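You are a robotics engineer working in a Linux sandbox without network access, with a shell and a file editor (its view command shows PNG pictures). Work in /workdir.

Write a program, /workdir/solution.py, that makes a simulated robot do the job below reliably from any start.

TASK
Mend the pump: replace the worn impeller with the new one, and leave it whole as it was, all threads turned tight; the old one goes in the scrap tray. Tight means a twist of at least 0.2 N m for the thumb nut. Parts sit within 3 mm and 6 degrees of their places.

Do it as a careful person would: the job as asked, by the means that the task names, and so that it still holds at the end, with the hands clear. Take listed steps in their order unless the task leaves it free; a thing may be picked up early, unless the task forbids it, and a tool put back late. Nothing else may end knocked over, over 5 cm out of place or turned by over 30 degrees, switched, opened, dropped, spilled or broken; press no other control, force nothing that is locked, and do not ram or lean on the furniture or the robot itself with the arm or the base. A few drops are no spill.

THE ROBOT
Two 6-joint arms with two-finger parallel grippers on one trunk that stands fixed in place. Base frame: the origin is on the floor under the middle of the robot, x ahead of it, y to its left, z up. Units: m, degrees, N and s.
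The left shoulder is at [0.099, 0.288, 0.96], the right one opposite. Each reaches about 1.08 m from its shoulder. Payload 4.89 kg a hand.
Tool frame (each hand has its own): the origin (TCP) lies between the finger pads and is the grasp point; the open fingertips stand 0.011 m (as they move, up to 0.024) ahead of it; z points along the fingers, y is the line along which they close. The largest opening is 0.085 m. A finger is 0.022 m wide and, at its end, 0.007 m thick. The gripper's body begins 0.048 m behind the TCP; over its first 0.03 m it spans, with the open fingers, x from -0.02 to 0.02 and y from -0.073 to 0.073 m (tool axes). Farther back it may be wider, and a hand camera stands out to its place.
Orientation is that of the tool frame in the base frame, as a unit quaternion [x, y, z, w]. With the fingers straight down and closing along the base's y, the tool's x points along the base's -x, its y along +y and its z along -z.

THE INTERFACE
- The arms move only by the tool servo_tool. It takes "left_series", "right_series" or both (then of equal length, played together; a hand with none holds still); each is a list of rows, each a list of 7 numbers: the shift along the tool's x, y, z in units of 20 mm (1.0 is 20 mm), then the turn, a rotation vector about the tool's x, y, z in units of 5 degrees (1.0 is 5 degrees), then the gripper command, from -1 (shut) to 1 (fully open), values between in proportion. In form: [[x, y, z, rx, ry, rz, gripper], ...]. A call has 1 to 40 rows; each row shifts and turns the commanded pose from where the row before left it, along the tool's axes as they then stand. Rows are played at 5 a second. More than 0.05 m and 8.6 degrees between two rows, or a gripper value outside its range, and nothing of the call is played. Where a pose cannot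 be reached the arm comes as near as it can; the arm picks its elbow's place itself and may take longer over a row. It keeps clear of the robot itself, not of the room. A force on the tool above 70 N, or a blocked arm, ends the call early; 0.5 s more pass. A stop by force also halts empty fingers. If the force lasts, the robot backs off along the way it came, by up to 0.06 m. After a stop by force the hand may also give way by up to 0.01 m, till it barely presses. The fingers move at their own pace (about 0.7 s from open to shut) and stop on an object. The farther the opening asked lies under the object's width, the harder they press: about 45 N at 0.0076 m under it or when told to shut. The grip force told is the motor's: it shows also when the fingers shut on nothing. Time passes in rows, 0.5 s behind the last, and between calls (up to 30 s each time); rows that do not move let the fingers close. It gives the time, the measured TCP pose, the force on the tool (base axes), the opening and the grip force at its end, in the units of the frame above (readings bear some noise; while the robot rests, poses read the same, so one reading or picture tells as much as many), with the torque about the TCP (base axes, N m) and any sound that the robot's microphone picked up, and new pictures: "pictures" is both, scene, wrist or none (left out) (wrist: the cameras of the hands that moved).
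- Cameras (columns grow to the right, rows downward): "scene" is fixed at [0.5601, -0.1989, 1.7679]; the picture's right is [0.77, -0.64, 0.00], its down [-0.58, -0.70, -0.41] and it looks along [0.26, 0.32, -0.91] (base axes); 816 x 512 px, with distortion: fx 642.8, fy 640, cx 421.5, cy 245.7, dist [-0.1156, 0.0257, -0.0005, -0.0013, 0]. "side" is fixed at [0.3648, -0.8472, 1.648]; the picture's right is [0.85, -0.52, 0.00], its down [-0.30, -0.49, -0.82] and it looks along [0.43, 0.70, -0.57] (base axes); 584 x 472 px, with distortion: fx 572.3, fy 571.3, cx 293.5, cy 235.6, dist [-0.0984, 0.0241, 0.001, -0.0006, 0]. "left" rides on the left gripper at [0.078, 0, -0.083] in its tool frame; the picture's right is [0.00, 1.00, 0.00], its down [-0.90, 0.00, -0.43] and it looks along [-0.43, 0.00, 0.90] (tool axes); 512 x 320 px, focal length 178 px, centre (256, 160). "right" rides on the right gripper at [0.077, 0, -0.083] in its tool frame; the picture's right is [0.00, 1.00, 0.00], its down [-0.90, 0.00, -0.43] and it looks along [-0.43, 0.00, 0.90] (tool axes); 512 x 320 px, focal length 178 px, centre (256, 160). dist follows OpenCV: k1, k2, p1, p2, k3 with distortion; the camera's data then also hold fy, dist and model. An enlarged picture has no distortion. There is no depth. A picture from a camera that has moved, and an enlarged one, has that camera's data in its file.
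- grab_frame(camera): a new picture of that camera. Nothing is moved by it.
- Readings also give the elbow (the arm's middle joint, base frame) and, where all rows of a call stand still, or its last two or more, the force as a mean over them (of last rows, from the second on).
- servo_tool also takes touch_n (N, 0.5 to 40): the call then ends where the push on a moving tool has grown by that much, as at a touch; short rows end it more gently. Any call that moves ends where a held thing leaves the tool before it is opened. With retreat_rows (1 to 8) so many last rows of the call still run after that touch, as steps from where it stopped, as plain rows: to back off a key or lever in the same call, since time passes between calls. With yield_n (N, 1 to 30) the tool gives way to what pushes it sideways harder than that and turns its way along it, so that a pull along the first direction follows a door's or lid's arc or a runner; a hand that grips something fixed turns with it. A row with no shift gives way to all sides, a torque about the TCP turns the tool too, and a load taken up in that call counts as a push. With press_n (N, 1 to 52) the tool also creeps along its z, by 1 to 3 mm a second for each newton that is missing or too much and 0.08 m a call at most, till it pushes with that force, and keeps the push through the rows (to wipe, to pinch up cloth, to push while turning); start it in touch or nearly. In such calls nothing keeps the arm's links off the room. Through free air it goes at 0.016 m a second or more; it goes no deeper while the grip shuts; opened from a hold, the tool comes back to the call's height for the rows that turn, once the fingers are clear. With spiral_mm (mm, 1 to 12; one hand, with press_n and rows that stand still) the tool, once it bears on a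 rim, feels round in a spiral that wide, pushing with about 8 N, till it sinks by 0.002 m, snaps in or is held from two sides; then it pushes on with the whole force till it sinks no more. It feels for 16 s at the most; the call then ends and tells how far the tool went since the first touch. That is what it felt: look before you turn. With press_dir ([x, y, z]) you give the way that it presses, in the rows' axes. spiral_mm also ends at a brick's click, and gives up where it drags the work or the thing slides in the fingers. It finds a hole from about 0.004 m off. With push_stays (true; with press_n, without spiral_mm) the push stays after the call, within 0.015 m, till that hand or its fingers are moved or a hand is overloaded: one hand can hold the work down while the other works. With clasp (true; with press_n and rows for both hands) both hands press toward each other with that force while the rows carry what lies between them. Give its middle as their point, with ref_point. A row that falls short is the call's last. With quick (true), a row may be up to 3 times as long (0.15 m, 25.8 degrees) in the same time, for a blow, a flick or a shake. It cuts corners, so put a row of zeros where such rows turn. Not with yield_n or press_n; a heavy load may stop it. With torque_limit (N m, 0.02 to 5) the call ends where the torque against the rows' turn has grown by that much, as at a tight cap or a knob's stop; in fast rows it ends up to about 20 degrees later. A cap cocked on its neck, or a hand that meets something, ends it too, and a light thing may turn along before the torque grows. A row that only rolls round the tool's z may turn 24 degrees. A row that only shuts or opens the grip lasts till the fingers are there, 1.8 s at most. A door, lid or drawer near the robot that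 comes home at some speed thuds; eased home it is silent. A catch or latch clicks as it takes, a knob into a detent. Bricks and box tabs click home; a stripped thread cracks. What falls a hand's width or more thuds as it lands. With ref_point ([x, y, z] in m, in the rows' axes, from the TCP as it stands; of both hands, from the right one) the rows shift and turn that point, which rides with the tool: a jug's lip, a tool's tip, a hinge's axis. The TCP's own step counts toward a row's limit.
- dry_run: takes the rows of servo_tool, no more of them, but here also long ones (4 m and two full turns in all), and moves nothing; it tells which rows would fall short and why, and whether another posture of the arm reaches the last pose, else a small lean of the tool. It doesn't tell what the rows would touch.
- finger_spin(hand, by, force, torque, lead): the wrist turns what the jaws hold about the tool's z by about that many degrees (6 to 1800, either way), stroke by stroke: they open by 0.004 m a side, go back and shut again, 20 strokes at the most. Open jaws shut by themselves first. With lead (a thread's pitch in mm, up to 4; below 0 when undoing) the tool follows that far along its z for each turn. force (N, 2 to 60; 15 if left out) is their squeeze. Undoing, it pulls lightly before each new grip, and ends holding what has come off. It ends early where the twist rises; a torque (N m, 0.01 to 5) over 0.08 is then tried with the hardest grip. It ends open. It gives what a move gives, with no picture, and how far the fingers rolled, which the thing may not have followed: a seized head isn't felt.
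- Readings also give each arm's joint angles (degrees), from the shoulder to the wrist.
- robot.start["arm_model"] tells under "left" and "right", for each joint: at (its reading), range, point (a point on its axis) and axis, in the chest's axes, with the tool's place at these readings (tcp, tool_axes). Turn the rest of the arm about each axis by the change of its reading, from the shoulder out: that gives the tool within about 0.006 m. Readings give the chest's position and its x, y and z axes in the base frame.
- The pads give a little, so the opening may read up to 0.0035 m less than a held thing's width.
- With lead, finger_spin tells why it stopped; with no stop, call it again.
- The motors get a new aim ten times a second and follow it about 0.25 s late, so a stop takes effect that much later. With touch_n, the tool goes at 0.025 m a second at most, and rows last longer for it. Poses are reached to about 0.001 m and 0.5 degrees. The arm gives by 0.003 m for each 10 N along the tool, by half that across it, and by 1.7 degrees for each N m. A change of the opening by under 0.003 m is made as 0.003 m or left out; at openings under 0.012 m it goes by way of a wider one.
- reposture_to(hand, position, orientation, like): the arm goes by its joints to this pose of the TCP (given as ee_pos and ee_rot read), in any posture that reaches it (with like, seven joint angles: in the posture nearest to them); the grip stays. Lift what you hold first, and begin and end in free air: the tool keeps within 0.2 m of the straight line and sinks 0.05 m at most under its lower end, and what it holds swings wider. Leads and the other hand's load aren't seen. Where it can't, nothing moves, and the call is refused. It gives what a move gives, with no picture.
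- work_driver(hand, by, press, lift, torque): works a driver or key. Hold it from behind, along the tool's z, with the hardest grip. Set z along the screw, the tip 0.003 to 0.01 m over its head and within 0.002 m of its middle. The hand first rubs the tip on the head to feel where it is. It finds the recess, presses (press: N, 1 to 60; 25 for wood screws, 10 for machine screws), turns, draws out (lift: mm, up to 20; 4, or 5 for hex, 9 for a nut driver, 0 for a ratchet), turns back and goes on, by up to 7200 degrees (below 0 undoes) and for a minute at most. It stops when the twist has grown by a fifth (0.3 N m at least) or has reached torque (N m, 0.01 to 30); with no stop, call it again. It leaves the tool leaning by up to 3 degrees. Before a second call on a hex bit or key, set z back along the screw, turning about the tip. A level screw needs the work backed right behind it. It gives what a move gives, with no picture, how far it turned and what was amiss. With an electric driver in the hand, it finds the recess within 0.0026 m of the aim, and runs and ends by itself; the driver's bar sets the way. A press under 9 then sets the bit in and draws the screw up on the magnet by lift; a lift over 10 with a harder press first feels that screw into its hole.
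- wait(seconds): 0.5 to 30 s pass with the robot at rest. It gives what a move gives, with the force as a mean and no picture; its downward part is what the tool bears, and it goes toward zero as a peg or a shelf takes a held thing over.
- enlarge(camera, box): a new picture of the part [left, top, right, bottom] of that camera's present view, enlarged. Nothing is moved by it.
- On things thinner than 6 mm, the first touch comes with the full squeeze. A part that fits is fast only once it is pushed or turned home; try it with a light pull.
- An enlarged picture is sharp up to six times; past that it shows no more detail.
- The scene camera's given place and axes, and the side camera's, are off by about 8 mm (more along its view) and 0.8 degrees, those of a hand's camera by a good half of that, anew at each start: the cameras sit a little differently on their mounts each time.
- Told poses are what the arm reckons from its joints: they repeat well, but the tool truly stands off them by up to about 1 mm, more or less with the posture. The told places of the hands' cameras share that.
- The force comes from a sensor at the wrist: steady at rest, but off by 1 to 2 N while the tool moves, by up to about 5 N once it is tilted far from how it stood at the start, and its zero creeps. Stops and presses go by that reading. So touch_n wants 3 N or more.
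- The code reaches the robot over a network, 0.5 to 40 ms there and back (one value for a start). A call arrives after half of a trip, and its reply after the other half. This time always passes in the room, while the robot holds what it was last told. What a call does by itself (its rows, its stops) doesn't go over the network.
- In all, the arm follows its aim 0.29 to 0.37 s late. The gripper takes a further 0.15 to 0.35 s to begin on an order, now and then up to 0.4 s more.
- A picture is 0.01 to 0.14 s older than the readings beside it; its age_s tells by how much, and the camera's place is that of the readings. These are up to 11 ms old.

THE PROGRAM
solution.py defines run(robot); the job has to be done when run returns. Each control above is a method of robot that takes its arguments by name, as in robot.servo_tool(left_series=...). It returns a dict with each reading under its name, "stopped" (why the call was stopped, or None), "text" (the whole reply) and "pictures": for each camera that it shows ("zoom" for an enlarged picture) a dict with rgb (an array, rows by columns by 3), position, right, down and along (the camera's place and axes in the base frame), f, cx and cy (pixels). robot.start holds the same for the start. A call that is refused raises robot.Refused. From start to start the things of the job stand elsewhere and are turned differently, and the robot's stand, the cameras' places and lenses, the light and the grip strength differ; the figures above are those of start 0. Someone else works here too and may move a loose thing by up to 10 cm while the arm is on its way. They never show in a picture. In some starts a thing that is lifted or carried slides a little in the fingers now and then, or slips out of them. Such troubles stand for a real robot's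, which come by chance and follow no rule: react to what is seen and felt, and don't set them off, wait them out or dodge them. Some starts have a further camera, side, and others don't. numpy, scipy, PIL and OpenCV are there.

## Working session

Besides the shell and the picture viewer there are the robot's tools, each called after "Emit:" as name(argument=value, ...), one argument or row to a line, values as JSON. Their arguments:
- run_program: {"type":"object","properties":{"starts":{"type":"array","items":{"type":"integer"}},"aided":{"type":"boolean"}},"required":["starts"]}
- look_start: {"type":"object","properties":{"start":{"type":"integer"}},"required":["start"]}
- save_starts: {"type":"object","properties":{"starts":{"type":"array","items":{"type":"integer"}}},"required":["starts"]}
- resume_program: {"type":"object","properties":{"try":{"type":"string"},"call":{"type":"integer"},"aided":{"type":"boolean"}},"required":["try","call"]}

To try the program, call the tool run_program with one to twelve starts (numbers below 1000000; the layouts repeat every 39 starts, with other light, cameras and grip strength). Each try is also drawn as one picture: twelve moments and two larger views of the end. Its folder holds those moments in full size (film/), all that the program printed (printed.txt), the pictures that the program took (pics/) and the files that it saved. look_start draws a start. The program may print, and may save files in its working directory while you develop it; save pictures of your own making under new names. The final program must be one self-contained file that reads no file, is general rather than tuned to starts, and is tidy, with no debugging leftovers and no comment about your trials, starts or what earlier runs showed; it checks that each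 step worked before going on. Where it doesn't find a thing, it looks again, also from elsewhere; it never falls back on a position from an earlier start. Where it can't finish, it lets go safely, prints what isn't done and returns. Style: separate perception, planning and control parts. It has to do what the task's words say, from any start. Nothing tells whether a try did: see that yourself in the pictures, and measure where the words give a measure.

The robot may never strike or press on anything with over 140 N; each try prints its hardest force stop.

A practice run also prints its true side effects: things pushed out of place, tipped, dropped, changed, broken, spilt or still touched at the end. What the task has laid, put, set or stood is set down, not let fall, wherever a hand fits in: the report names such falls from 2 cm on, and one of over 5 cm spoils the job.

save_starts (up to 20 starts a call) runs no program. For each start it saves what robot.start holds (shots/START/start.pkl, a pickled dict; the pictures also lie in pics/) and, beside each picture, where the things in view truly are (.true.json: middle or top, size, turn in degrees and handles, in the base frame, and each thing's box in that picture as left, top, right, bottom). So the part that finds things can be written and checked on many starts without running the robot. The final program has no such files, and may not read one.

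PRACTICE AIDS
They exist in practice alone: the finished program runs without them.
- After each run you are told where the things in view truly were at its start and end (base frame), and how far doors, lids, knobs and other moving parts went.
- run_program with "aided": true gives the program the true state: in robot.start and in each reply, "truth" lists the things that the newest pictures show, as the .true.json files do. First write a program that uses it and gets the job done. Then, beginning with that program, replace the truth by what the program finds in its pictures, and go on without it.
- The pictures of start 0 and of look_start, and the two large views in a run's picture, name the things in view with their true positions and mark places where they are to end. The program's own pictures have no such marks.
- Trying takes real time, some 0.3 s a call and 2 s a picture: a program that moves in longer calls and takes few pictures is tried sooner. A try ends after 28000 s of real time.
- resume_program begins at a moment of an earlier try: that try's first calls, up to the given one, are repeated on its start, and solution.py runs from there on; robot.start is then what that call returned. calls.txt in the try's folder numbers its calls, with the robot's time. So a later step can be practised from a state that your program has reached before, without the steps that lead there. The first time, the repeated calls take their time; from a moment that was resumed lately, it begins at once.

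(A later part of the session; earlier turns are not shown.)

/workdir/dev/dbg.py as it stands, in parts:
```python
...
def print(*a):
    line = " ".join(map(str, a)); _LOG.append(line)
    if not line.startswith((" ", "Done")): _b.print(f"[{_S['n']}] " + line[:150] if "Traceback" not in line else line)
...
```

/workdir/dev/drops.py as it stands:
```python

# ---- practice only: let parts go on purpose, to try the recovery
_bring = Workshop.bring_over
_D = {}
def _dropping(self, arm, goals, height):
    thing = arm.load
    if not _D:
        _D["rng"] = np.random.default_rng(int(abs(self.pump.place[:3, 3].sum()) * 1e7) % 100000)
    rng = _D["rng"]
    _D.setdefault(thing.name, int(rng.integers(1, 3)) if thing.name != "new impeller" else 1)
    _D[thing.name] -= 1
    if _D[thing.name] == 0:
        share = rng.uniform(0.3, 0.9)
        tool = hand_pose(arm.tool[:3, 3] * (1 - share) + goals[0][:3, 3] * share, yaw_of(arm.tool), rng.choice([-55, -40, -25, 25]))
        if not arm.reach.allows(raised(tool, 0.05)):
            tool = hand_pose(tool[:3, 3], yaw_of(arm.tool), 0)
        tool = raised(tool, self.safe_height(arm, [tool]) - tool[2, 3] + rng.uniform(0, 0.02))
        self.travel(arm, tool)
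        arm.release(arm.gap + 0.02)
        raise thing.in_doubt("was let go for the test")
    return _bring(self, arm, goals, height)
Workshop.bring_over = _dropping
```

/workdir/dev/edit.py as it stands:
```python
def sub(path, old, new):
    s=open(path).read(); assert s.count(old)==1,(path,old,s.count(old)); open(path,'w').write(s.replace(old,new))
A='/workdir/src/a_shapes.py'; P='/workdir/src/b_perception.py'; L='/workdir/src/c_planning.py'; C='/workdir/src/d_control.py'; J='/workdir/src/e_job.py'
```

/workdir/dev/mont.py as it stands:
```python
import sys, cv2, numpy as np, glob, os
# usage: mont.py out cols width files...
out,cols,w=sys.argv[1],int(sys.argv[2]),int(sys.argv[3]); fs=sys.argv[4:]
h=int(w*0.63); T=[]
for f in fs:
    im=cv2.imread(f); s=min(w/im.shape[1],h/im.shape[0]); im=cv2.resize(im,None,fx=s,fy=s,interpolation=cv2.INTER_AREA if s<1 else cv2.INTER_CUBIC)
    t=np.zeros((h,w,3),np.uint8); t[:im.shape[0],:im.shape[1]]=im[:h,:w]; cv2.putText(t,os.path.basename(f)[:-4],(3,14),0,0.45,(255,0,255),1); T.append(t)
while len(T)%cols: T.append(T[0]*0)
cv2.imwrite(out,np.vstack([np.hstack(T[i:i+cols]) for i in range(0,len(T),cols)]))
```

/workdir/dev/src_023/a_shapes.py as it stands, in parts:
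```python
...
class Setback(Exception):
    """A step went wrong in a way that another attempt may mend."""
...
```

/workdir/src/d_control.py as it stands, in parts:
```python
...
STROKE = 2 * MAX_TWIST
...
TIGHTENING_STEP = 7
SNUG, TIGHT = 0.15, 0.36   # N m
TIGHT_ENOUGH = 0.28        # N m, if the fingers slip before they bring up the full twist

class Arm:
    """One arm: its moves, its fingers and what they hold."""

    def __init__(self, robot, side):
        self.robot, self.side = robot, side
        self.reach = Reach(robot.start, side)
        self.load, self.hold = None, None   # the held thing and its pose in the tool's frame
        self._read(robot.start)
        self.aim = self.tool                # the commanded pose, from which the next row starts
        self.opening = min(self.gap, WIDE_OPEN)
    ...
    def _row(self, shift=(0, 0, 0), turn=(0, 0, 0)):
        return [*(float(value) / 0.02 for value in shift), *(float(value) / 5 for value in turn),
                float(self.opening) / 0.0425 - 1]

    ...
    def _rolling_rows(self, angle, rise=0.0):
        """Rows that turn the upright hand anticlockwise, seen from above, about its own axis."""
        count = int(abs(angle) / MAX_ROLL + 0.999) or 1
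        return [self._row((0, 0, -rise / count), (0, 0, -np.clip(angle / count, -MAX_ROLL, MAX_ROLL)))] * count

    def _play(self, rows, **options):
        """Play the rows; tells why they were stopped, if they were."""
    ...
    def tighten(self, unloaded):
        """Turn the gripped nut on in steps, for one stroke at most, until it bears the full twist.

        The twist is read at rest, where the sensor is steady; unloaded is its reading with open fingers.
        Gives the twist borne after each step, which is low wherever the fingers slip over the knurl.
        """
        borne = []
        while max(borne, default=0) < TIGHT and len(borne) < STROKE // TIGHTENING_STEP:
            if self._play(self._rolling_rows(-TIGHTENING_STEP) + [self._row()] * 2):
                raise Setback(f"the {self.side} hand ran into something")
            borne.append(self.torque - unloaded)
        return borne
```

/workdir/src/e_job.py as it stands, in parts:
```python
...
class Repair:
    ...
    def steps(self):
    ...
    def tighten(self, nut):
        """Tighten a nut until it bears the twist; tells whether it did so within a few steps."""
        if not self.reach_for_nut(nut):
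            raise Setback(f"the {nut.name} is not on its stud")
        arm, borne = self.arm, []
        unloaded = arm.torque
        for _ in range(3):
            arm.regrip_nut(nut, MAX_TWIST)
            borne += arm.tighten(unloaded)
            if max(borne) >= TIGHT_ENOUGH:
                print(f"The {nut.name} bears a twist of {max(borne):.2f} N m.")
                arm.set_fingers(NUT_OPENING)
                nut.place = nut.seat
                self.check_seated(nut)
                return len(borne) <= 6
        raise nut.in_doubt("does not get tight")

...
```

Emit:
run_program(
  starts=[1209,5660,20250,77783,314163,32,33,34,35,36,37,38],
  aided=false,
)

```text
start 1209: the program ran to its end; ended at 839 s after 444 calls; force stops 0; side effects: none; picture: runs/035_start1209/film.png
truly, at the start (base frame, m): new impeller middle [0.679, 0.171, 0.739], turned 104.0 degrees; pump cover middle [0.829, 0.16, 0.821], turned -90.0 degrees; thumb nut middle [0.835, 0.22, 0.809], turned -90.0 degrees; thumb nut middle [0.835, 0.1, 0.809], turned -90.0 degrees; scrap tray top [0.873, -0.06, 0.729], turned -120.0 degrees
truly, at the end (base frame, m): new impeller middle [0.835, 0.16, 0.791], turned 90.0 degrees; inlet plate middle [0.835, 0.16, 0.799], turned -104.0 degrees; pump cover middle [0.829, 0.16, 0.821], turned -90.0 degrees; thumb nut middle [0.835, 0.22, 0.81], turned -48.0 degrees; thumb nut middle [0.835, 0.1, 0.809], turned 171.0 degrees; worn impeller middle [0.872, -0.062, 0.743], turned -75.0 degrees; scrap tray top [0.873, -0.06, 0.729], turned -120.0 degrees
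Done: find the pump, the new impeller and the tray.
Done: take off the first nut.
Done: take off the second nut.
Done: take off the cover.
Done: take off the inlet plate.
Done: put the worn impeller in the scrap tray.
Done: fit the new impeller.
Setback: the inlet plate is not seen between the fingers.
Looking for the inlet plate.
Done: fit the inlet plate.
Done: fit the cover.
Done: make sure of the inlet plate.
Done: start the first nut.
Done: screw down the second nut.
Done: screw down the first nut.
The first nut bears a twist of 0.37 N m.
The second nut bears a twist of 0.40 N m.
Done: tighten both nuts.

start 5660: the program ran to its end; ended at 942 s after 476 calls; force stops 0; side effects: none; picture: runs/035_start5660/film.png
truly, at the start (base frame, m): new impeller middle [0.792, 0.242, 0.739], turned 39.0 degrees; pump cover middle [0.829, 0.11, 0.821], turned -90.0 degrees; thumb nut middle [0.835, 0.17, 0.809], turned -90.0 degrees; thumb nut middle [0.835, 0.05, 0.809], turned -90.0 degrees; scrap tray top [0.884, -0.11, 0.729], turned -40.0 degrees
truly, at the end (base frame, m): new impeller middle [0.835, 0.11, 0.791], turned 0.0 degrees; inlet plate middle [0.836, 0.11, 0.799], turned -90.0 degrees; pump cover middle [0.829, 0.109, 0.821], turned -90.0 degrees; thumb nut middle [0.835, 0.17, 0.81], turned -56.0 degrees; thumb nut middle [0.835, 0.05, 0.809], turned 172.0 degrees; worn impeller middle [0.884, -0.11, 0.743], turned -75.0 degrees; scrap tray top [0.884, -0.11, 0.729], turned -40.0 degrees
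Done: find the pump, the new impeller and the tray.
Setback: the first nut slipped out of the fingers.
Looking for the first nut.
The first nut lies tilted by 90 degrees.
Done: take off the first nut.
Setback: something is in the way of the second nut.
Done: take off the second nut.
Done: take off the cover.
Done: take off the inlet plate.
Done: put the worn impeller in the scrap tray.
Looking for the new impeller.
Done: fit the new impeller.
Done: fit the inlet plate.
Done: fit the cover.
Done: make sure of the inlet plate.
Done: start the first nut.
Done: screw down the second nut.
Done: screw down the first nut.
The first nut bears a twist of 0.47 N m.
The second nut bears a twist of 0.43 N m.
Done: tighten both nuts.

start 20250: the program ran to its end; ended at 801 s after 434 calls; force stops 0; side effects: none; picture: runs/035_start20250/film.png
truly, at the start (base frame, m): new impeller middle [0.897, 0.02, 0.739], turned -52.0 degrees; pump cover middle [0.879, 0.26, 0.821], turned -90.0 degrees; thumb nut middle [0.885, 0.32, 0.809], turned -90.0 degrees; thumb nut middle [0.885, 0.2, 0.809], turned -90.0 degrees; scrap tray top [0.905, -0.18, 0.729], turned -90.0 degrees; scrap tray middle [0.905, -0.18, 0.737], turned -90.0 degrees
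truly, at the end (base frame, m): new impeller middle [0.885, 0.26, 0.791], turned 0.0 degrees; pump cover middle [0.879, 0.259, 0.821], turned -91.0 degrees; thumb nut middle [0.885, 0.32, 0.81], turned -37.0 degrees; thumb nut middle [0.885, 0.2, 0.809], turned 148.0 degrees; worn impeller middle [0.904, -0.181, 0.743], turned -90.0 degrees; scrap tray top [0.905, -0.18, 0.729], turned -90.0 degrees
Done: find the pump, the new impeller and the tray.
Done: take off the first nut.
Done: take off the second nut.
Done: take off the cover.
Done: take off the inlet plate.
Done: put the worn impeller in the scrap tray.
Done: fit the new impeller.
Done: fit the inlet plate.
Done: fit the cover.
Done: make sure of the inlet plate.
Done: start the first nut.
Done: screw down the second nut.
Done: screw down the first nut.
The first nut bears a twist of 0.37 N m.
The second nut bears a twist of 0.45 N m.
Done: tighten both nuts.

start 77783: the program ran to its end; ended at 893 s after 463 calls; force stops 0; side effects: none; picture: runs/035_start77783/film.png
truly, at the start (base frame, m): new impeller middle [0.732, -0.053, 0.739], turned -131.0 degrees; pump cover middle [0.829, 0.16, 0.821], turned -90.0 degrees; thumb nut middle [0.835, 0.22, 0.809], turned -90.0 degrees; thumb nut middle [0.835, 0.1, 0.809], turned -90.0 degrees; scrap tray top [0.855, -0.28, 0.729], turned -90.0 degrees; scrap tray middle [0.855, -0.28, 0.737], turned -90.0 degrees
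truly, at the end (base frame, m): new impeller middle [0.835, 0.16, 0.791], turned -90.0 degrees; pump cover middle [0.829, 0.159, 0.821], turned -90.0 degrees; thumb nut middle [0.835, 0.22, 0.81], turned -38.0 degrees; thumb nut middle [0.835, 0.1, 0.809], turned 175.0 degrees; worn impeller middle [0.855, -0.28, 0.743], turned -90.0 degrees; scrap tray top [0.855, -0.28, 0.729], turned -90.0 degrees
Done: find the pump, the new impeller and the tray.
Done: take off the first nut.
Done: take off the second nut.
Done: take off the cover.
Done: take off the inlet plate.
Done: put the worn impeller in the scrap tray.
Setback: the new impeller is not seen between the fingers.
Looking for the new impeller.
Done: fit the new impeller.
Done: fit the inlet plate.
Done: fit the cover.
Done: make sure of the inlet plate.
Done: start the first nut.
Setback: the second nut slipped out of the fingers.
Looking for the second nut.
Done: screw down the second nut.
Done: screw down the first nut.
The first nut bears a twist of 0.38 N m.
The second nut bears a twist of 0.46 N m.
Done: tighten both nuts.

start 314163: the program ran to its end; ended at 810 s after 422 calls; force stops 0; side effects: none; picture: runs/035_start314163/film.png
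truly, at the start (base frame, m): new impeller middle [0.678, -0.129, 0.739], turned -117.0 degrees; pump cover middle [0.829, 0.16, 0.821], turned -90.0 degrees; thumb nut middle [0.835, 0.22, 0.809], turned -90.0 degrees; thumb nut middle [0.835, 0.1, 0.809], turned -90.0 degrees; scrap tray top [0.855, -0.28, 0.729], turned -90.0 degrees
truly, at the end (base frame, m): new impeller middle [0.835, 0.16, 0.791], turned -90.0 degrees; pump cover middle [0.829, 0.16, 0.821], turned -90.0 degrees; thumb nut middle [0.835, 0.22, 0.81], turned -62.0 degrees; thumb nut middle [0.835, 0.1, 0.809], turned 176.0 degrees; worn impeller middle [0.855, -0.28, 0.743], turned -180.0 degrees; scrap tray top [0.855, -0.28, 0.729], turned -90.0 degrees
Done: find the pump, the new impeller and the tray.
Done: take off the first nut.
Done: take off the second nut.
Done: take off the cover.
Done: take off the inlet plate.
Done: put the worn impeller in the scrap tray.
Done: fit the new impeller.
Done: fit the inlet plate.
Done: fit the cover.
Done: make sure of the inlet plate.
Done: start the first nut.
Done: screw down the second nut.
Done: screw down the first nut.
The first nut bears a twist of 0.38 N m.
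The second nut bears a twist of 0.44 N m.
Done: tighten both nuts.

start 32: the program ran to its end; ended at 810 s after 423 calls; force stops 0; side effects: none; picture: runs/035_start32/film.png
truly, at the start (base frame, m): new impeller middle [0.951, 0.085, 0.739], turned 29.0 degrees; pump cover middle [0.879, 0.21, 0.821], turned -90.0 degrees; thumb nut middle [0.885, 0.27, 0.809], turned -90.0 degrees; thumb nut middle [0.885, 0.15, 0.809], turned -90.0 degrees; scrap tray top [0.767, -0.039, 0.729], turned 113.0 degrees
truly, at the end (base frame, m): new impeller middle [0.885, 0.21, 0.791], turned -90.0 degrees; pump cover middle [0.879, 0.209, 0.821], turned -90.0 degrees; thumb nut middle [0.885, 0.27, 0.81], turned -47.0 degrees; thumb nut middle [0.885, 0.15, 0.809], turned 162.0 degrees; worn impeller middle [0.767, -0.04, 0.743], turned -120.0 degrees; scrap tray top [0.767, -0.039, 0.729], turned 113.0 degrees
Done: find the pump, the new impeller and the tray.
Done: take off the first nut.
Done: take off the second nut.
Done: take off the cover.
Done: take off the inlet plate.
Done: put the worn impeller in the scrap tray.
Done: fit the new impeller.
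Done: fit the inlet plate.
Done: fit the cover.
Done: make sure of the inlet plate.
Done: start the first nut.
Done: screw down the second nut.
Done: screw down the first nut.
The first nut bears a twist of 0.38 N m.
The second nut bears a twist of 0.42 N m.
Done: tighten both nuts.

start 33: the program ran to its end; ended at 804 s after 418 calls; force stops 0; side effects: none; picture: runs/035_start33/film.png
truly, at the start (base frame, m): new impeller middle [0.799, 0.105, 0.739], turned -140.0 degrees; pump cover middle [0.829, 0.26, 0.821], turned -90.0 degrees; thumb nut middle [0.835, 0.32, 0.809], turned -90.0 degrees; thumb nut middle [0.835, 0.2, 0.809], turned -90.0 degrees; scrap tray top [0.855, -0.18, 0.729], turned -90.0 degrees; scrap tray middle [0.855, -0.18, 0.737], turned -90.0 degrees
truly, at the end (base frame, m): new impeller middle [0.835, 0.26, 0.791], turned -90.0 degrees; pump cover middle [0.829, 0.259, 0.821], turned -90.0 degrees; thumb nut middle [0.835, 0.32, 0.81], turned -54.0 degrees; thumb nut middle [0.835, 0.2, 0.809], turned 160.0 degrees; worn impeller middle [0.854, -0.181, 0.743], turned -165.0 degrees; scrap tray top [0.855, -0.18, 0.729], turned -90.0 degrees
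Done: find the pump, the new impeller and the tray.
Done: take off the first nut.
Done: take off the second nut.
Done: take off the cover.
Done: take off the inlet plate.
Done: put the worn impeller in the scrap tray.
Done: fit the new impeller.
Done: fit the inlet plate.
Done: fit the cover.
Done: make sure of the inlet plate.
Done: start the first nut.
Done: screw down the second nut.
Done: screw down the first nut.
The first nut bears a twist of 0.38 N m.
The second nut bears a twist of 0.47 N m.
Done: tighten both nuts.

start 34: the program ran to its end; ended at 857 s after 439 calls; force stops 0; side effects: none; picture: runs/035_start34/film.png
truly, at the start (base frame, m): new impeller middle [0.79, 0.032, 0.739], turned -4.0 degrees; inlet plate middle [0.885, 0.21, 0.799], turned -90.0 degrees; pump cover middle [0.879, 0.21, 0.821], turned -90.0 degrees; thumb nut middle [0.885, 0.27, 0.809], turned -90.0 degrees; thumb nut middle [0.885, 0.15, 0.809], turned -90.0 degrees; scrap tray top [0.905, -0.23, 0.729], turned -90.0 degrees
truly, at the end (base frame, m): new impeller middle [0.885, 0.21, 0.791], turned 0.0 degrees; inlet plate middle [0.886, 0.21, 0.799], turned -90.0 degrees; pump cover middle [0.879, 0.209, 0.821], turned -90.0 degrees; thumb nut middle [0.885, 0.27, 0.81], turned -63.0 degrees; thumb nut middle [0.885, 0.15, 0.809], turned 167.0 degrees; worn impeller middle [0.905, -0.231, 0.743], turned 180.0 degrees; scrap tray top [0.905, -0.23, 0.729], turned -90.0 degrees
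Done: find the pump, the new impeller and the tray.
Done: take off the first nut.
Done: take off the second nut.
Done: take off the cover.
Done: take off the inlet plate.
Done: put the worn impeller in the scrap tray.
Done: fit the new impeller.
Done: fit the inlet plate.
Done: fit the cover.
Done: make sure of the inlet plate.
Looking for the first nut.
Done: start the first nut.
Done: screw down the second nut.
Done: screw down the first nut.
The first nut bears a twist of 0.51 N m.
The second nut bears a twist of 0.50 N m.
Done: tighten both nuts.

start 35: the program ran to its end; ended at 860 s after 463 calls; force stops 0; side effects: none; picture: runs/035_start35/film.png
truly, at the start (base frame, m): new impeller middle [0.82, -0.121, 0.739], turned -172.0 degrees; pump cover middle [0.829, 0.16, 0.821], turned -90.0 degrees; thumb nut middle [0.835, 0.22, 0.809], turned -90.0 degrees; thumb nut middle [0.835, 0.1, 0.809], turned -90.0 degrees; scrap tray top [0.855, -0.28, 0.729], turned -90.0 degrees; scrap tray middle [0.855, -0.28, 0.737], turned -90.0 degrees
truly, at the end (base frame, m): new impeller middle [0.835, 0.16, 0.791], turned -180.0 degrees; inlet plate middle [0.835, 0.16, 0.799], turned -79.0 degrees; pump cover middle [0.829, 0.159, 0.821], turned -90.0 degrees; thumb nut middle [0.835, 0.22, 0.81], turned -60.0 degrees; thumb nut middle [0.835, 0.1, 0.809], turned 157.0 degrees; worn impeller middle [0.854, -0.28, 0.743], turned -90.0 degrees; scrap tray top [0.855, -0.28, 0.729], turned -90.0 degrees
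Done: find the pump, the new impeller and the tray.
Done: take off the first nut.
Done: take off the second nut.
Done: take off the cover.
Done: take off the inlet plate.
Done: put the worn impeller in the scrap tray.
Done: fit the new impeller.
Done: fit the inlet plate.
Setback: the cover slipped out of the fingers.
Looking for the cover.
Done: fit the cover.
Done: make sure of the inlet plate.
Done: start the first nut.
Done: screw down the second nut.
Done: screw down the first nut.
The first nut bears a twist of 0.40 N m.
The second nut bears a twist of 0.38 N m.
Done: tighten both nuts.

start 36: the program ran to its end; ended at 810 s after 422 calls; force stops 0; side effects: none; picture: runs/035_start36/film.png
truly, at the start (base frame, m): new impeller middle [0.737, -0.155, 0.739], turned -53.0 degrees; pump cover middle [0.829, 0.06, 0.821], turned -90.0 degrees; thumb nut middle [0.835, 0.12, 0.809], turned -90.0 degrees; thumb nut middle [0.835, 0.0, 0.809], turned -90.0 degrees; scrap tray top [0.891, -0.128, 0.729], turned -134.0 degrees; scrap tray middle [0.891, -0.128, 0.737], turned -134.0 degrees
truly, at the end (base frame, m): new impeller middle [0.835, 0.06, 0.791], turned 0.0 degrees; pump cover middle [0.829, 0.059, 0.821], turned -90.0 degrees; thumb nut middle [0.835, 0.12, 0.81], turned -25.0 degrees; thumb nut middle [0.835, 0.0, 0.809], turned 161.0 degrees; worn impeller middle [0.89, -0.128, 0.743], turned -165.0 degrees; scrap tray top [0.891, -0.128, 0.729], turned -134.0 degrees
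Done: find the pump, the new impeller and the tray.
Done: take off the first nut.
Done: take off the second nut.
Done: take off the cover.
Done: take off the inlet plate.
Done: put the worn impeller in the scrap tray.
Done: fit the new impeller.
Done: fit the inlet plate.
Done: fit the cover.
Done: make sure of the inlet plate.
Done: start the first nut.
Done: screw down the second nut.
Done: screw down the first nut.
The first nut bears a twist of 0.38 N m.
The second nut bears a twist of 0.44 N m.
Done: tighten both nuts.

start 37: the program ran to its end; ended at 811 s after 444 calls; force stops 0; side effects: none; picture: runs/035_start37/film.png
truly, at the start (base frame, m): new impeller middle [0.761, -0.033, 0.739], turned 20.0 degrees; pump cover middle [0.879, 0.11, 0.821], turned -90.0 degrees; thumb nut middle [0.885, 0.17, 0.809], turned -90.0 degrees; thumb nut middle [0.885, 0.05, 0.809], turned -90.0 degrees; scrap tray top [0.905, -0.33, 0.729], turned -90.0 degrees; scrap tray middle [0.905, -0.33, 0.737], turned -90.0 degrees
truly, at the end (base frame, m): new impeller middle [0.885, 0.11, 0.791], turned 90.0 degrees; inlet plate middle [0.885, 0.11, 0.799], turned -90.0 degrees; pump cover middle [0.879, 0.109, 0.821], turned -90.0 degrees; thumb nut middle [0.885, 0.17, 0.81], turned -60.0 degrees; thumb nut middle [0.885, 0.05, 0.809], turned 175.0 degrees; worn impeller middle [0.906, -0.33, 0.743], turned -90.0 degrees; scrap tray top [0.905, -0.33, 0.729], turned -90.0 degrees
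Done: find the pump, the new impeller and the tray.
Done: take off the first nut.
Done: take off the second nut.
Done: take off the cover.
Done: take off the inlet plate.
Done: put the worn impeller in the scrap tray.
Setback: the new impeller is not seen between the fingers.
Looking for the new impeller.
Done: fit the new impeller.
Done: fit the inlet plate.
Done: fit the cover.
Done: make sure of the inlet plate.
Done: start the first nut.
Done: screw down the second nut.
Done: screw down the first nut.
The first nut bears a twist of 0.53 N m.
The second nut bears a twist of 0.45 N m.
Done: tighten both nuts.

start 38: the program ran to its end; ended at 800 s after 423 calls; force stops 0; side effects: none; picture: runs/035_start38/film.png
truly, at the start (base frame, m): new impeller middle [0.894, 0.08, 0.739], turned 0.0 degrees; pump cover middle [0.829, 0.21, 0.821], turned -90.0 degrees; thumb nut middle [0.835, 0.27, 0.809], turned -90.0 degrees; thumb nut middle [0.835, 0.15, 0.809], turned -90.0 degrees; scrap tray top [0.882, -0.095, 0.729], turned 110.0 degrees
truly, at the end (base frame, m): new impeller middle [0.835, 0.21, 0.791], turned 90.0 degrees; pump cover middle [0.829, 0.209, 0.821], turned -90.0 degrees; thumb nut middle [0.835, 0.27, 0.81], turned -66.0 degrees; thumb nut middle [0.835, 0.15, 0.809], turned 168.0 degrees; worn impeller middle [0.88, -0.096, 0.743], turned -165.0 degrees; scrap tray top [0.882, -0.095, 0.729], turned 110.0 degrees
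Done: find the pump, the new impeller and the tray.
Done: take off the first nut.
Done: take off the second nut.
Done: take off the cover.
Done: take off the inlet plate.
Done: put the worn impeller in the scrap tray.
Done: fit the new impeller.
Done: fit the inlet plate.
Done: fit the cover.
Done: make sure of the inlet plate.
Done: start the first nut.
Done: screw down the second nut.
Done: screw down the first nut.
The first nut bears a twist of 0.43 N m.
The second nut bears a twist of 0.37 N m.
Done: tighten both nuts.
```

```bash
cd /workdir; md5sum solution.py dev/final_035.py runs/035_start38/solution.py; python3 - <<'E'
import cv2, glob, numpy as np
tiles=[]
for s in [1209,5660,20250,77783,314163,32,33,34,35,36,37,38]:
    f=sorted(glob.glob(f'/workdir/runs/035_start{s}/film/*.png'))[-1]
    im=cv2.imread(f)
    im=cv2.resize(im,(480,int(480*im.shape[0]/im.shape[1])),interpolation=cv2.INTER_AREA)
    im=cv2.copyMakeBorder(im,0,max(0,305-im.shape[0]),0,0,cv2.BORDER_CONSTANT)[:305]
    cv2.putText(im,str(s),(5,25),0,0.8,(0,255,255),2); tiles.append(im)
cv2.imwrite('/workdir/dev/m2.png',np.vstack([np.hstack(tiles[i:i+3]) for i in range(0,12,3)]))
E
ls runs/035_start5660/pics | grep png | sed -n '1,60p' | tr '\n' ' '; echo; tail -12 runs/035_start36/calls.txt; tail -12 runs/035_start20250/calls.txt
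```

```text
012a4e7604783020c0a57f28f44f48f6  solution.py
012a4e7604783020c0a57f28f44f48f6  dev/final_035.py
012a4e7604783020c0a57f28f44f48f6  runs/035_start38/solution.py
000_left.png 000_right.png 000_scene.png 000_side.png 001_left.png 002_right.png 006_scene.png 007_side.png 010_zoom.png 019_zoom.png 022_zoom.png 024_zoom.png 027_zoom.png 029_zoom.png 033_zoom.png 039_zoom.png 096_left.png 097_zoom.png 100_scene.png 101_side.png 104_zoom.png 108_zoom.png 112_zoom.png 115_zoom.png 119_left.png 120_zoom.png 123_zoom.png 125_zoom.png 131_zoom.png 134_zoom.png 141_zoom.png 146_zoom.png 150_zoom.png 196_zoom.png 203_zoom.png 208_zoom.png 212_zoom.png 216_zoom.png 222_zoom.png 228_zoom.png 232_zoom.png 235_zoom.png 241_zoom.png 247_zoom.png 251_zoom.png 253_zoom.png 256_zoom.png 263_zoom.png 268_zoom.png 273_zoom.png 276_zoom.png 281_zoom.png 283_zoom.png 288_zoom.png 289_zoom.png 293_zoom.png 295_left.png 296_zoom.png 300_zoom.png 302_zoom.png 
411 790.2 s servo_tool
412 791.5 s servo_tool
413 792.8 s servo_tool
414 794.1 s servo_tool
415 795.4 s servo_tool
416 796.7 s servo_tool
417 797.8 s servo_tool
418 802.5 s servo_tool
419 802.5 s enlarge
420 803.9 s servo_tool
421 805.2 s servo_tool
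422 809.6 s servo_tool
423 782.8 s servo_tool
424 784.0 s servo_tool
425 785.3 s servo_tool
426 786.5 s servo_tool
427 787.7 s servo_tool
428 788.9 s servo_tool
429 790.0 s servo_tool
430 794.6 s servo_tool
431 794.6 s enlarge
432 795.9 s servo_tool
433 797.3 s servo_tool
434 801.0 s servo_tool
```

View /workdir/dev/m2.png

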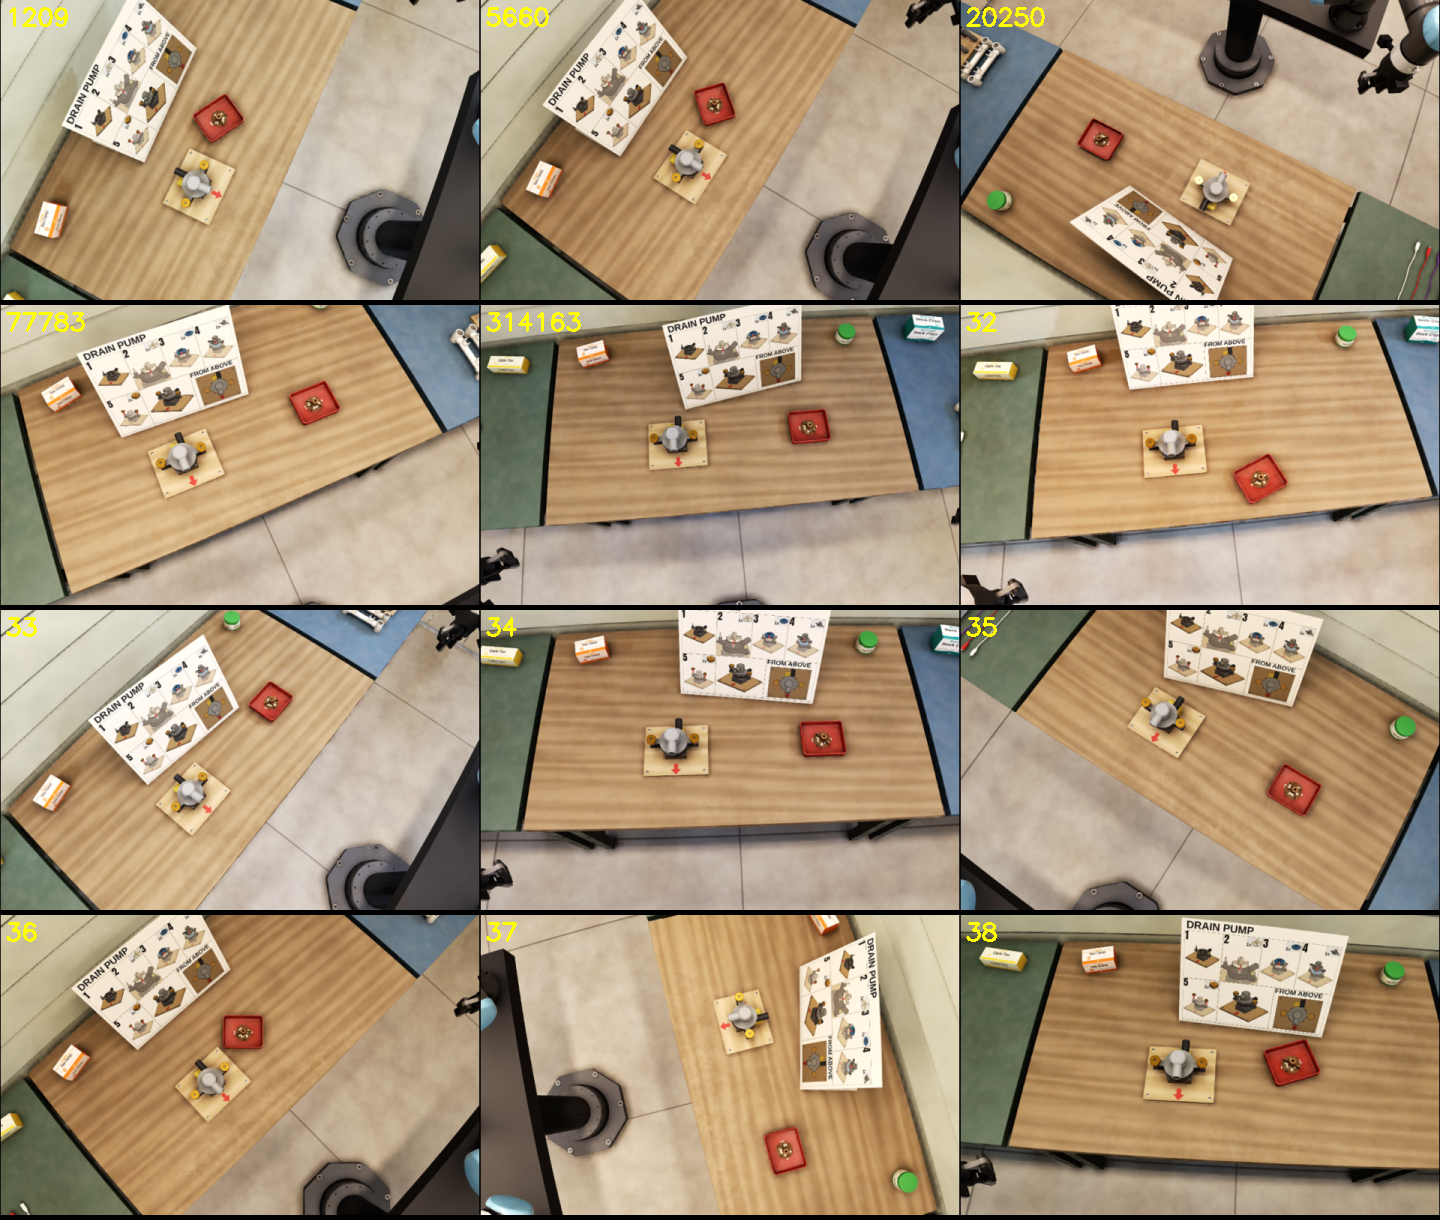

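```bash
cd /workdir && python3 dev/mont.py dev/m.png 3 420 runs/035_start5660/pics/{134,141,196,203,208,212}_zoom.png; cat > dev/probe.py <<'E'
import numpy as np
from scipy.spatial.transform import Rotation as R
OPEN = 0.0354/0.0425-1
STILL=[0,0,0,0,0,0,-1]
def run(robot):
    def go(rows, **k): return robot.servo_tool(left_series=rows, **k)
    def nuts():
        t=robot.grab_frame(camera='left').get('truth')
        return [(e['centre'][1],e['yaw']) for e in sorted((e for e in t if 'nut' in e['name']),key=lambda e:e['centre'][1])]
    r=robot.start
    p0=np.array(r['left_ee_pos']); print('tcp',p0,'gap',r['left_finger_gap'])
    for dy in (0.12,0.0):
        r=go([[0,0,-1,0,0,0,OPEN]]*4)
        r=go([[0,0,0,0,0,(r['left_joint angles'][6]-90)/5/14,OPEN]]*14)
        m=R.from_quat(r['left_ee_rot']).as_matrix()
        d=m.T@(p0+[0,dy,0.08]-np.array(r['left_ee_pos']))/0.02/6
        r=go([[*map(float,d),0,0,0,OPEN]]*6)
        m=R.from_quat(r['left_ee_rot']).as_matrix()
        d=m.T@(p0+[0,dy,0]-np.array(r['left_ee_pos']))/0.02/16
        r=go([[*map(float,d),0,0,0,OPEN]]*16,touch_n=5)
        t0=robot.wait(seconds=1)['left_ft_torque'][2]
        print('dy',dy,'open',nuts())
        go([STILL]); go([STILL]*3)
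        for i in range(30):
            r=go([[0,0,0,0,0,0.2,-1]]+[STILL]*2); t=r['left_ft_torque'][2]-t0
            print(f'{t:.2f}',*[y for _,y in nuts()],end=' | ')
            if t>0.36: break
        print(); go([[0,0,0,0,0,0,OPEN]])
    go([[0,0,-1,0,0,0,OPEN]]*4)
E
cp dev/probe.py solution.py
```

```text
(no output)
```

Emit:
resume_program(
  try="035_start36",
  call=415,
  aided=true,
)

```text
start 36: the program ran to its end; ended at 880 s after 95 calls; force stops 0; side effects: none; picture: runs/036_start36/film.png
truly, at the start (base frame, m): new impeller middle [0.737, -0.155, 0.739], turned -53.0 degrees; pump cover middle [0.829, 0.06, 0.821], turned -90.0 degrees; thumb nut middle [0.835, 0.12, 0.809], turned -90.0 degrees; thumb nut middle [0.835, 0.0, 0.809], turned -90.0 degrees; scrap tray top [0.891, -0.128, 0.729], turned -134.0 degrees; scrap tray middle [0.891, -0.128, 0.737], turned -134.0 degrees
truly, at the end (base frame, m): new impeller middle [0.835, 0.06, 0.791], turned 0.0 degrees; pump cover middle [0.829, 0.059, 0.821], turned -90.0 degrees; thumb nut middle [0.835, 0.12, 0.81], turned -41.0 degrees; thumb nut middle [0.835, 0.0, 0.809], turned 161.0 degrees; worn impeller middle [0.89, -0.128, 0.743], turned -165.0 degrees; scrap tray top [0.891, -0.128, 0.729], turned -134.0 degrees; scrap tray middle [0.891, -0.128, 0.737], turned -134.0 degrees; leaflet middle [1.186, -0.047, 0.858], turned -91.0 degrees
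tcp [ 8.352e-01 -4.000e-04  8.294e-01] gap 0.0353
dy 0.12 open [(0.0, 161.0), (0.12, -25.0)]
0.08 161.0 -25.0 | 0.05 161.0 -25.0 | 0.12 161.0 -25.0 | 0.13 161.0 -25.0 | 0.21 161.0 -26.0 | 0.18 161.0 -26.0 | 0.23 161.0 -26.0 | 0.21 161.0 -27.0 | 0.23 161.0 -27.0 | 0.30 161.0 -28.0 | 0.31 161.0 -29.0 | 0.29 161.0 -29.0 | 0.29 161.0 -30.0 | 0.32 161.0 -31.0 | 0.32 161.0 -32.0 | 0.30 161.0 -32.0 | 0.31 161.0 -33.0 | 0.32 161.0 -34.0 | 0.33 161.0 -35.0 | 0.32 161.0 -36.0 | 0.32 161.0 -37.0 | 0.31 161.0 -38.0 | 0.34 161.0 -39.0 | 0.36 161.0 -40.0 | 0.35 161.0 -40.0 | 0.38 161.0 -41.0 | 
dy 0.0 open [(0.0, 161.0), (0.12, -41.0)]
0.09 161.0 -41.0 | 0.09 161.0 -41.0 | 0.00 161.0 -41.0 | 0.11 161.0 -41.0 | 0.16 161.0 -41.0 | 0.17 161.0 -41.0 | 0.30 161.0 -41.0 | 0.26 161.0 -41.0 | 0.31 161.0 -41.0 | 0.32 161.0 -41.0 | 0.31 161.0 -41.0 | 0.47 161.0 -41.0 |
```

```bash
cd /workdir && cp dev/final_035.py solution.py && md5sum solution.py runs/035_start36/solution.py
```

```text
012a4e7604783020c0a57f28f44f48f6  solution.py
012a4e7604783020c0a57f28f44f48f6  runs/035_start36/solution.py
```

View /workdir/dev/m.png

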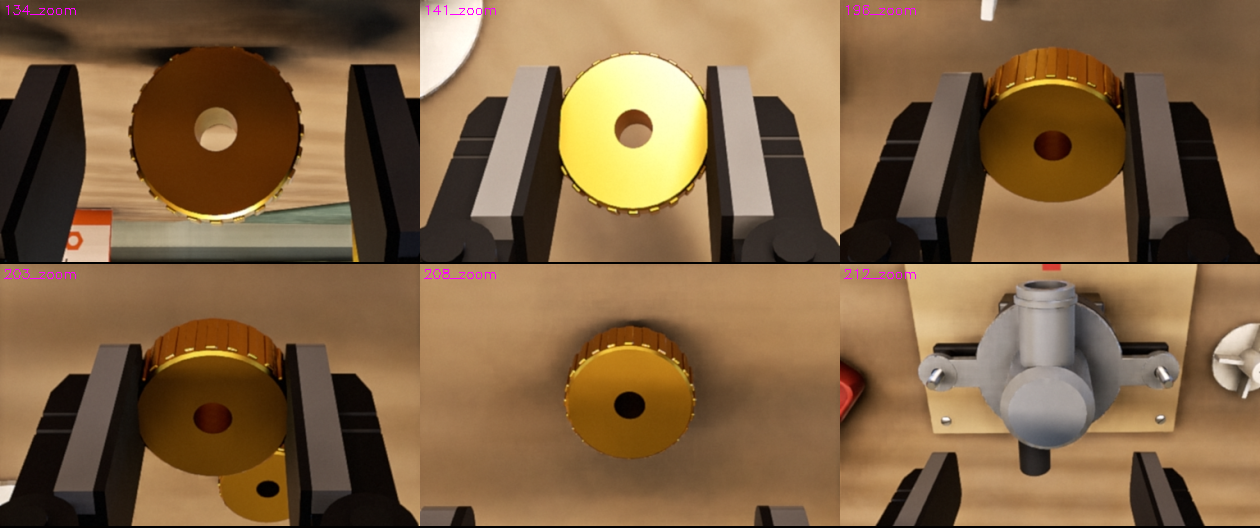

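```bash
cd /workdir/dev && cat > e27.py <<'E'
from edit import *
sub(C, '''class Arm:
''', '''def twist_borne(readings):
    """The highest twist that two readings bear out, as a single one may be a passing peak."""
    return sorted([0, 0, *readings])[-2]


class Arm:
''')
sub(C, '''        Gives the twist borne after each step, which is low wherever the fingers slip over the knurl.
        """
        borne = []
        while max(borne, default=0) < TIGHT and len(borne) < STROKE // TIGHTENING_STEP:
            if self._play(self._rolling_rows(-TIGHTENING_STEP) + [self._row()] * 2):
                raise Setback(f"the {self.side} hand ran into something")
            borne.append(self.torque - unloaded)
        return borne
''', '''        Gives the twist after each step, which is low wherever the fingers slip over the knurl.
        """
        readings = []
        while twist_borne(readings) < TIGHT and len(readings) < STROKE // TIGHTENING_STEP:
            if self._play(self._rolling_rows(-TIGHTENING_STEP) + [self._row()] * 2):
                raise Setback(f"the {self.side} hand ran into something")
            readings.append(self.torque - unloaded)
        return readings
''')
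sub(J, '''        """Tighten a nut until it bears the twist; tells whether it did so within a few steps."""
''', '''        """Tighten a nut until it bears the twist; tells whether it was found tight within the first few steps."""
''')
sub(J, '''        arm, borne = self.arm, []
''', '''        arm, readings = self.arm, []
''')
sub(J, '''            borne += arm.tighten(unloaded)
            if max(borne) >= TIGHT_ENOUGH:
                print(f"The {nut.name} bears a twist of {max(borne):.2f} N m.")
''', '''            readings += arm.tighten(unloaded)
            if twist_borne(readings) >= TIGHT_ENOUGH:
                print(f"The {nut.name} bears a twist of {twist_borne(readings):.2f} N m.")
''')
sub(J, '''                return len(borne) <= 6
''', '''                return max(readings[:6]) >= TIGHT_ENOUGH
''')
E
python3 e27.py; cd ..; n=$(grep enlarge runs/035_start5660/calls.txt | sed -n 22p | cut -d' ' -f1); echo $n; sed -n "$((n-3)),$((n+9))p" runs/035_start5660/calls.txt
```

```text
161
158 361.5 s servo_tool
159 366.2 s servo_tool
160 367.8 s servo_tool
161 367.8 s enlarge
162 372.0 s servo_tool
163 374.9 s servo_tool
164 376.2 s servo_tool
165 377.4 s servo_tool
166 379.4 s servo_tool
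167 379.4 s enlarge
168 383.5 s servo_tool
169 387.3 s servo_tool
170 388.6 s servo_tool
```

```bash
cd /workdir && md5sum solution.py dev/final_035.py && ls && cat dev/build.sh && wc -l src/*.py && ls -d */ | tail -50
```

```text
012a4e7604783020c0a57f28f44f48f6  solution.py
012a4e7604783020c0a57f28f44f48f6  dev/final_035.py
data
dev
pics
runs
shots
solution.py
src
start0
#!/bin/bash
cd /workdir
cat src/[a-e]_*.py > solution.py
if [ "$1" != clean ]; then cat dev/dbg.py >> solution.py; fi
if [ "$1" = drops ]; then cat dev/drops.py >> solution.py; fi
python3 -c "import ast,sys; ast.parse(open('/workdir/solution.py').read())" && wc -l solution.py
  239 src/a_shapes.py
  445 src/b_perception.py
  317 src/c_planning.py
  162 src/d_control.py
  633 src/e_job.py
 1796 total
data/
dev/
pics/
runs/
shots/
src/
start0/
```

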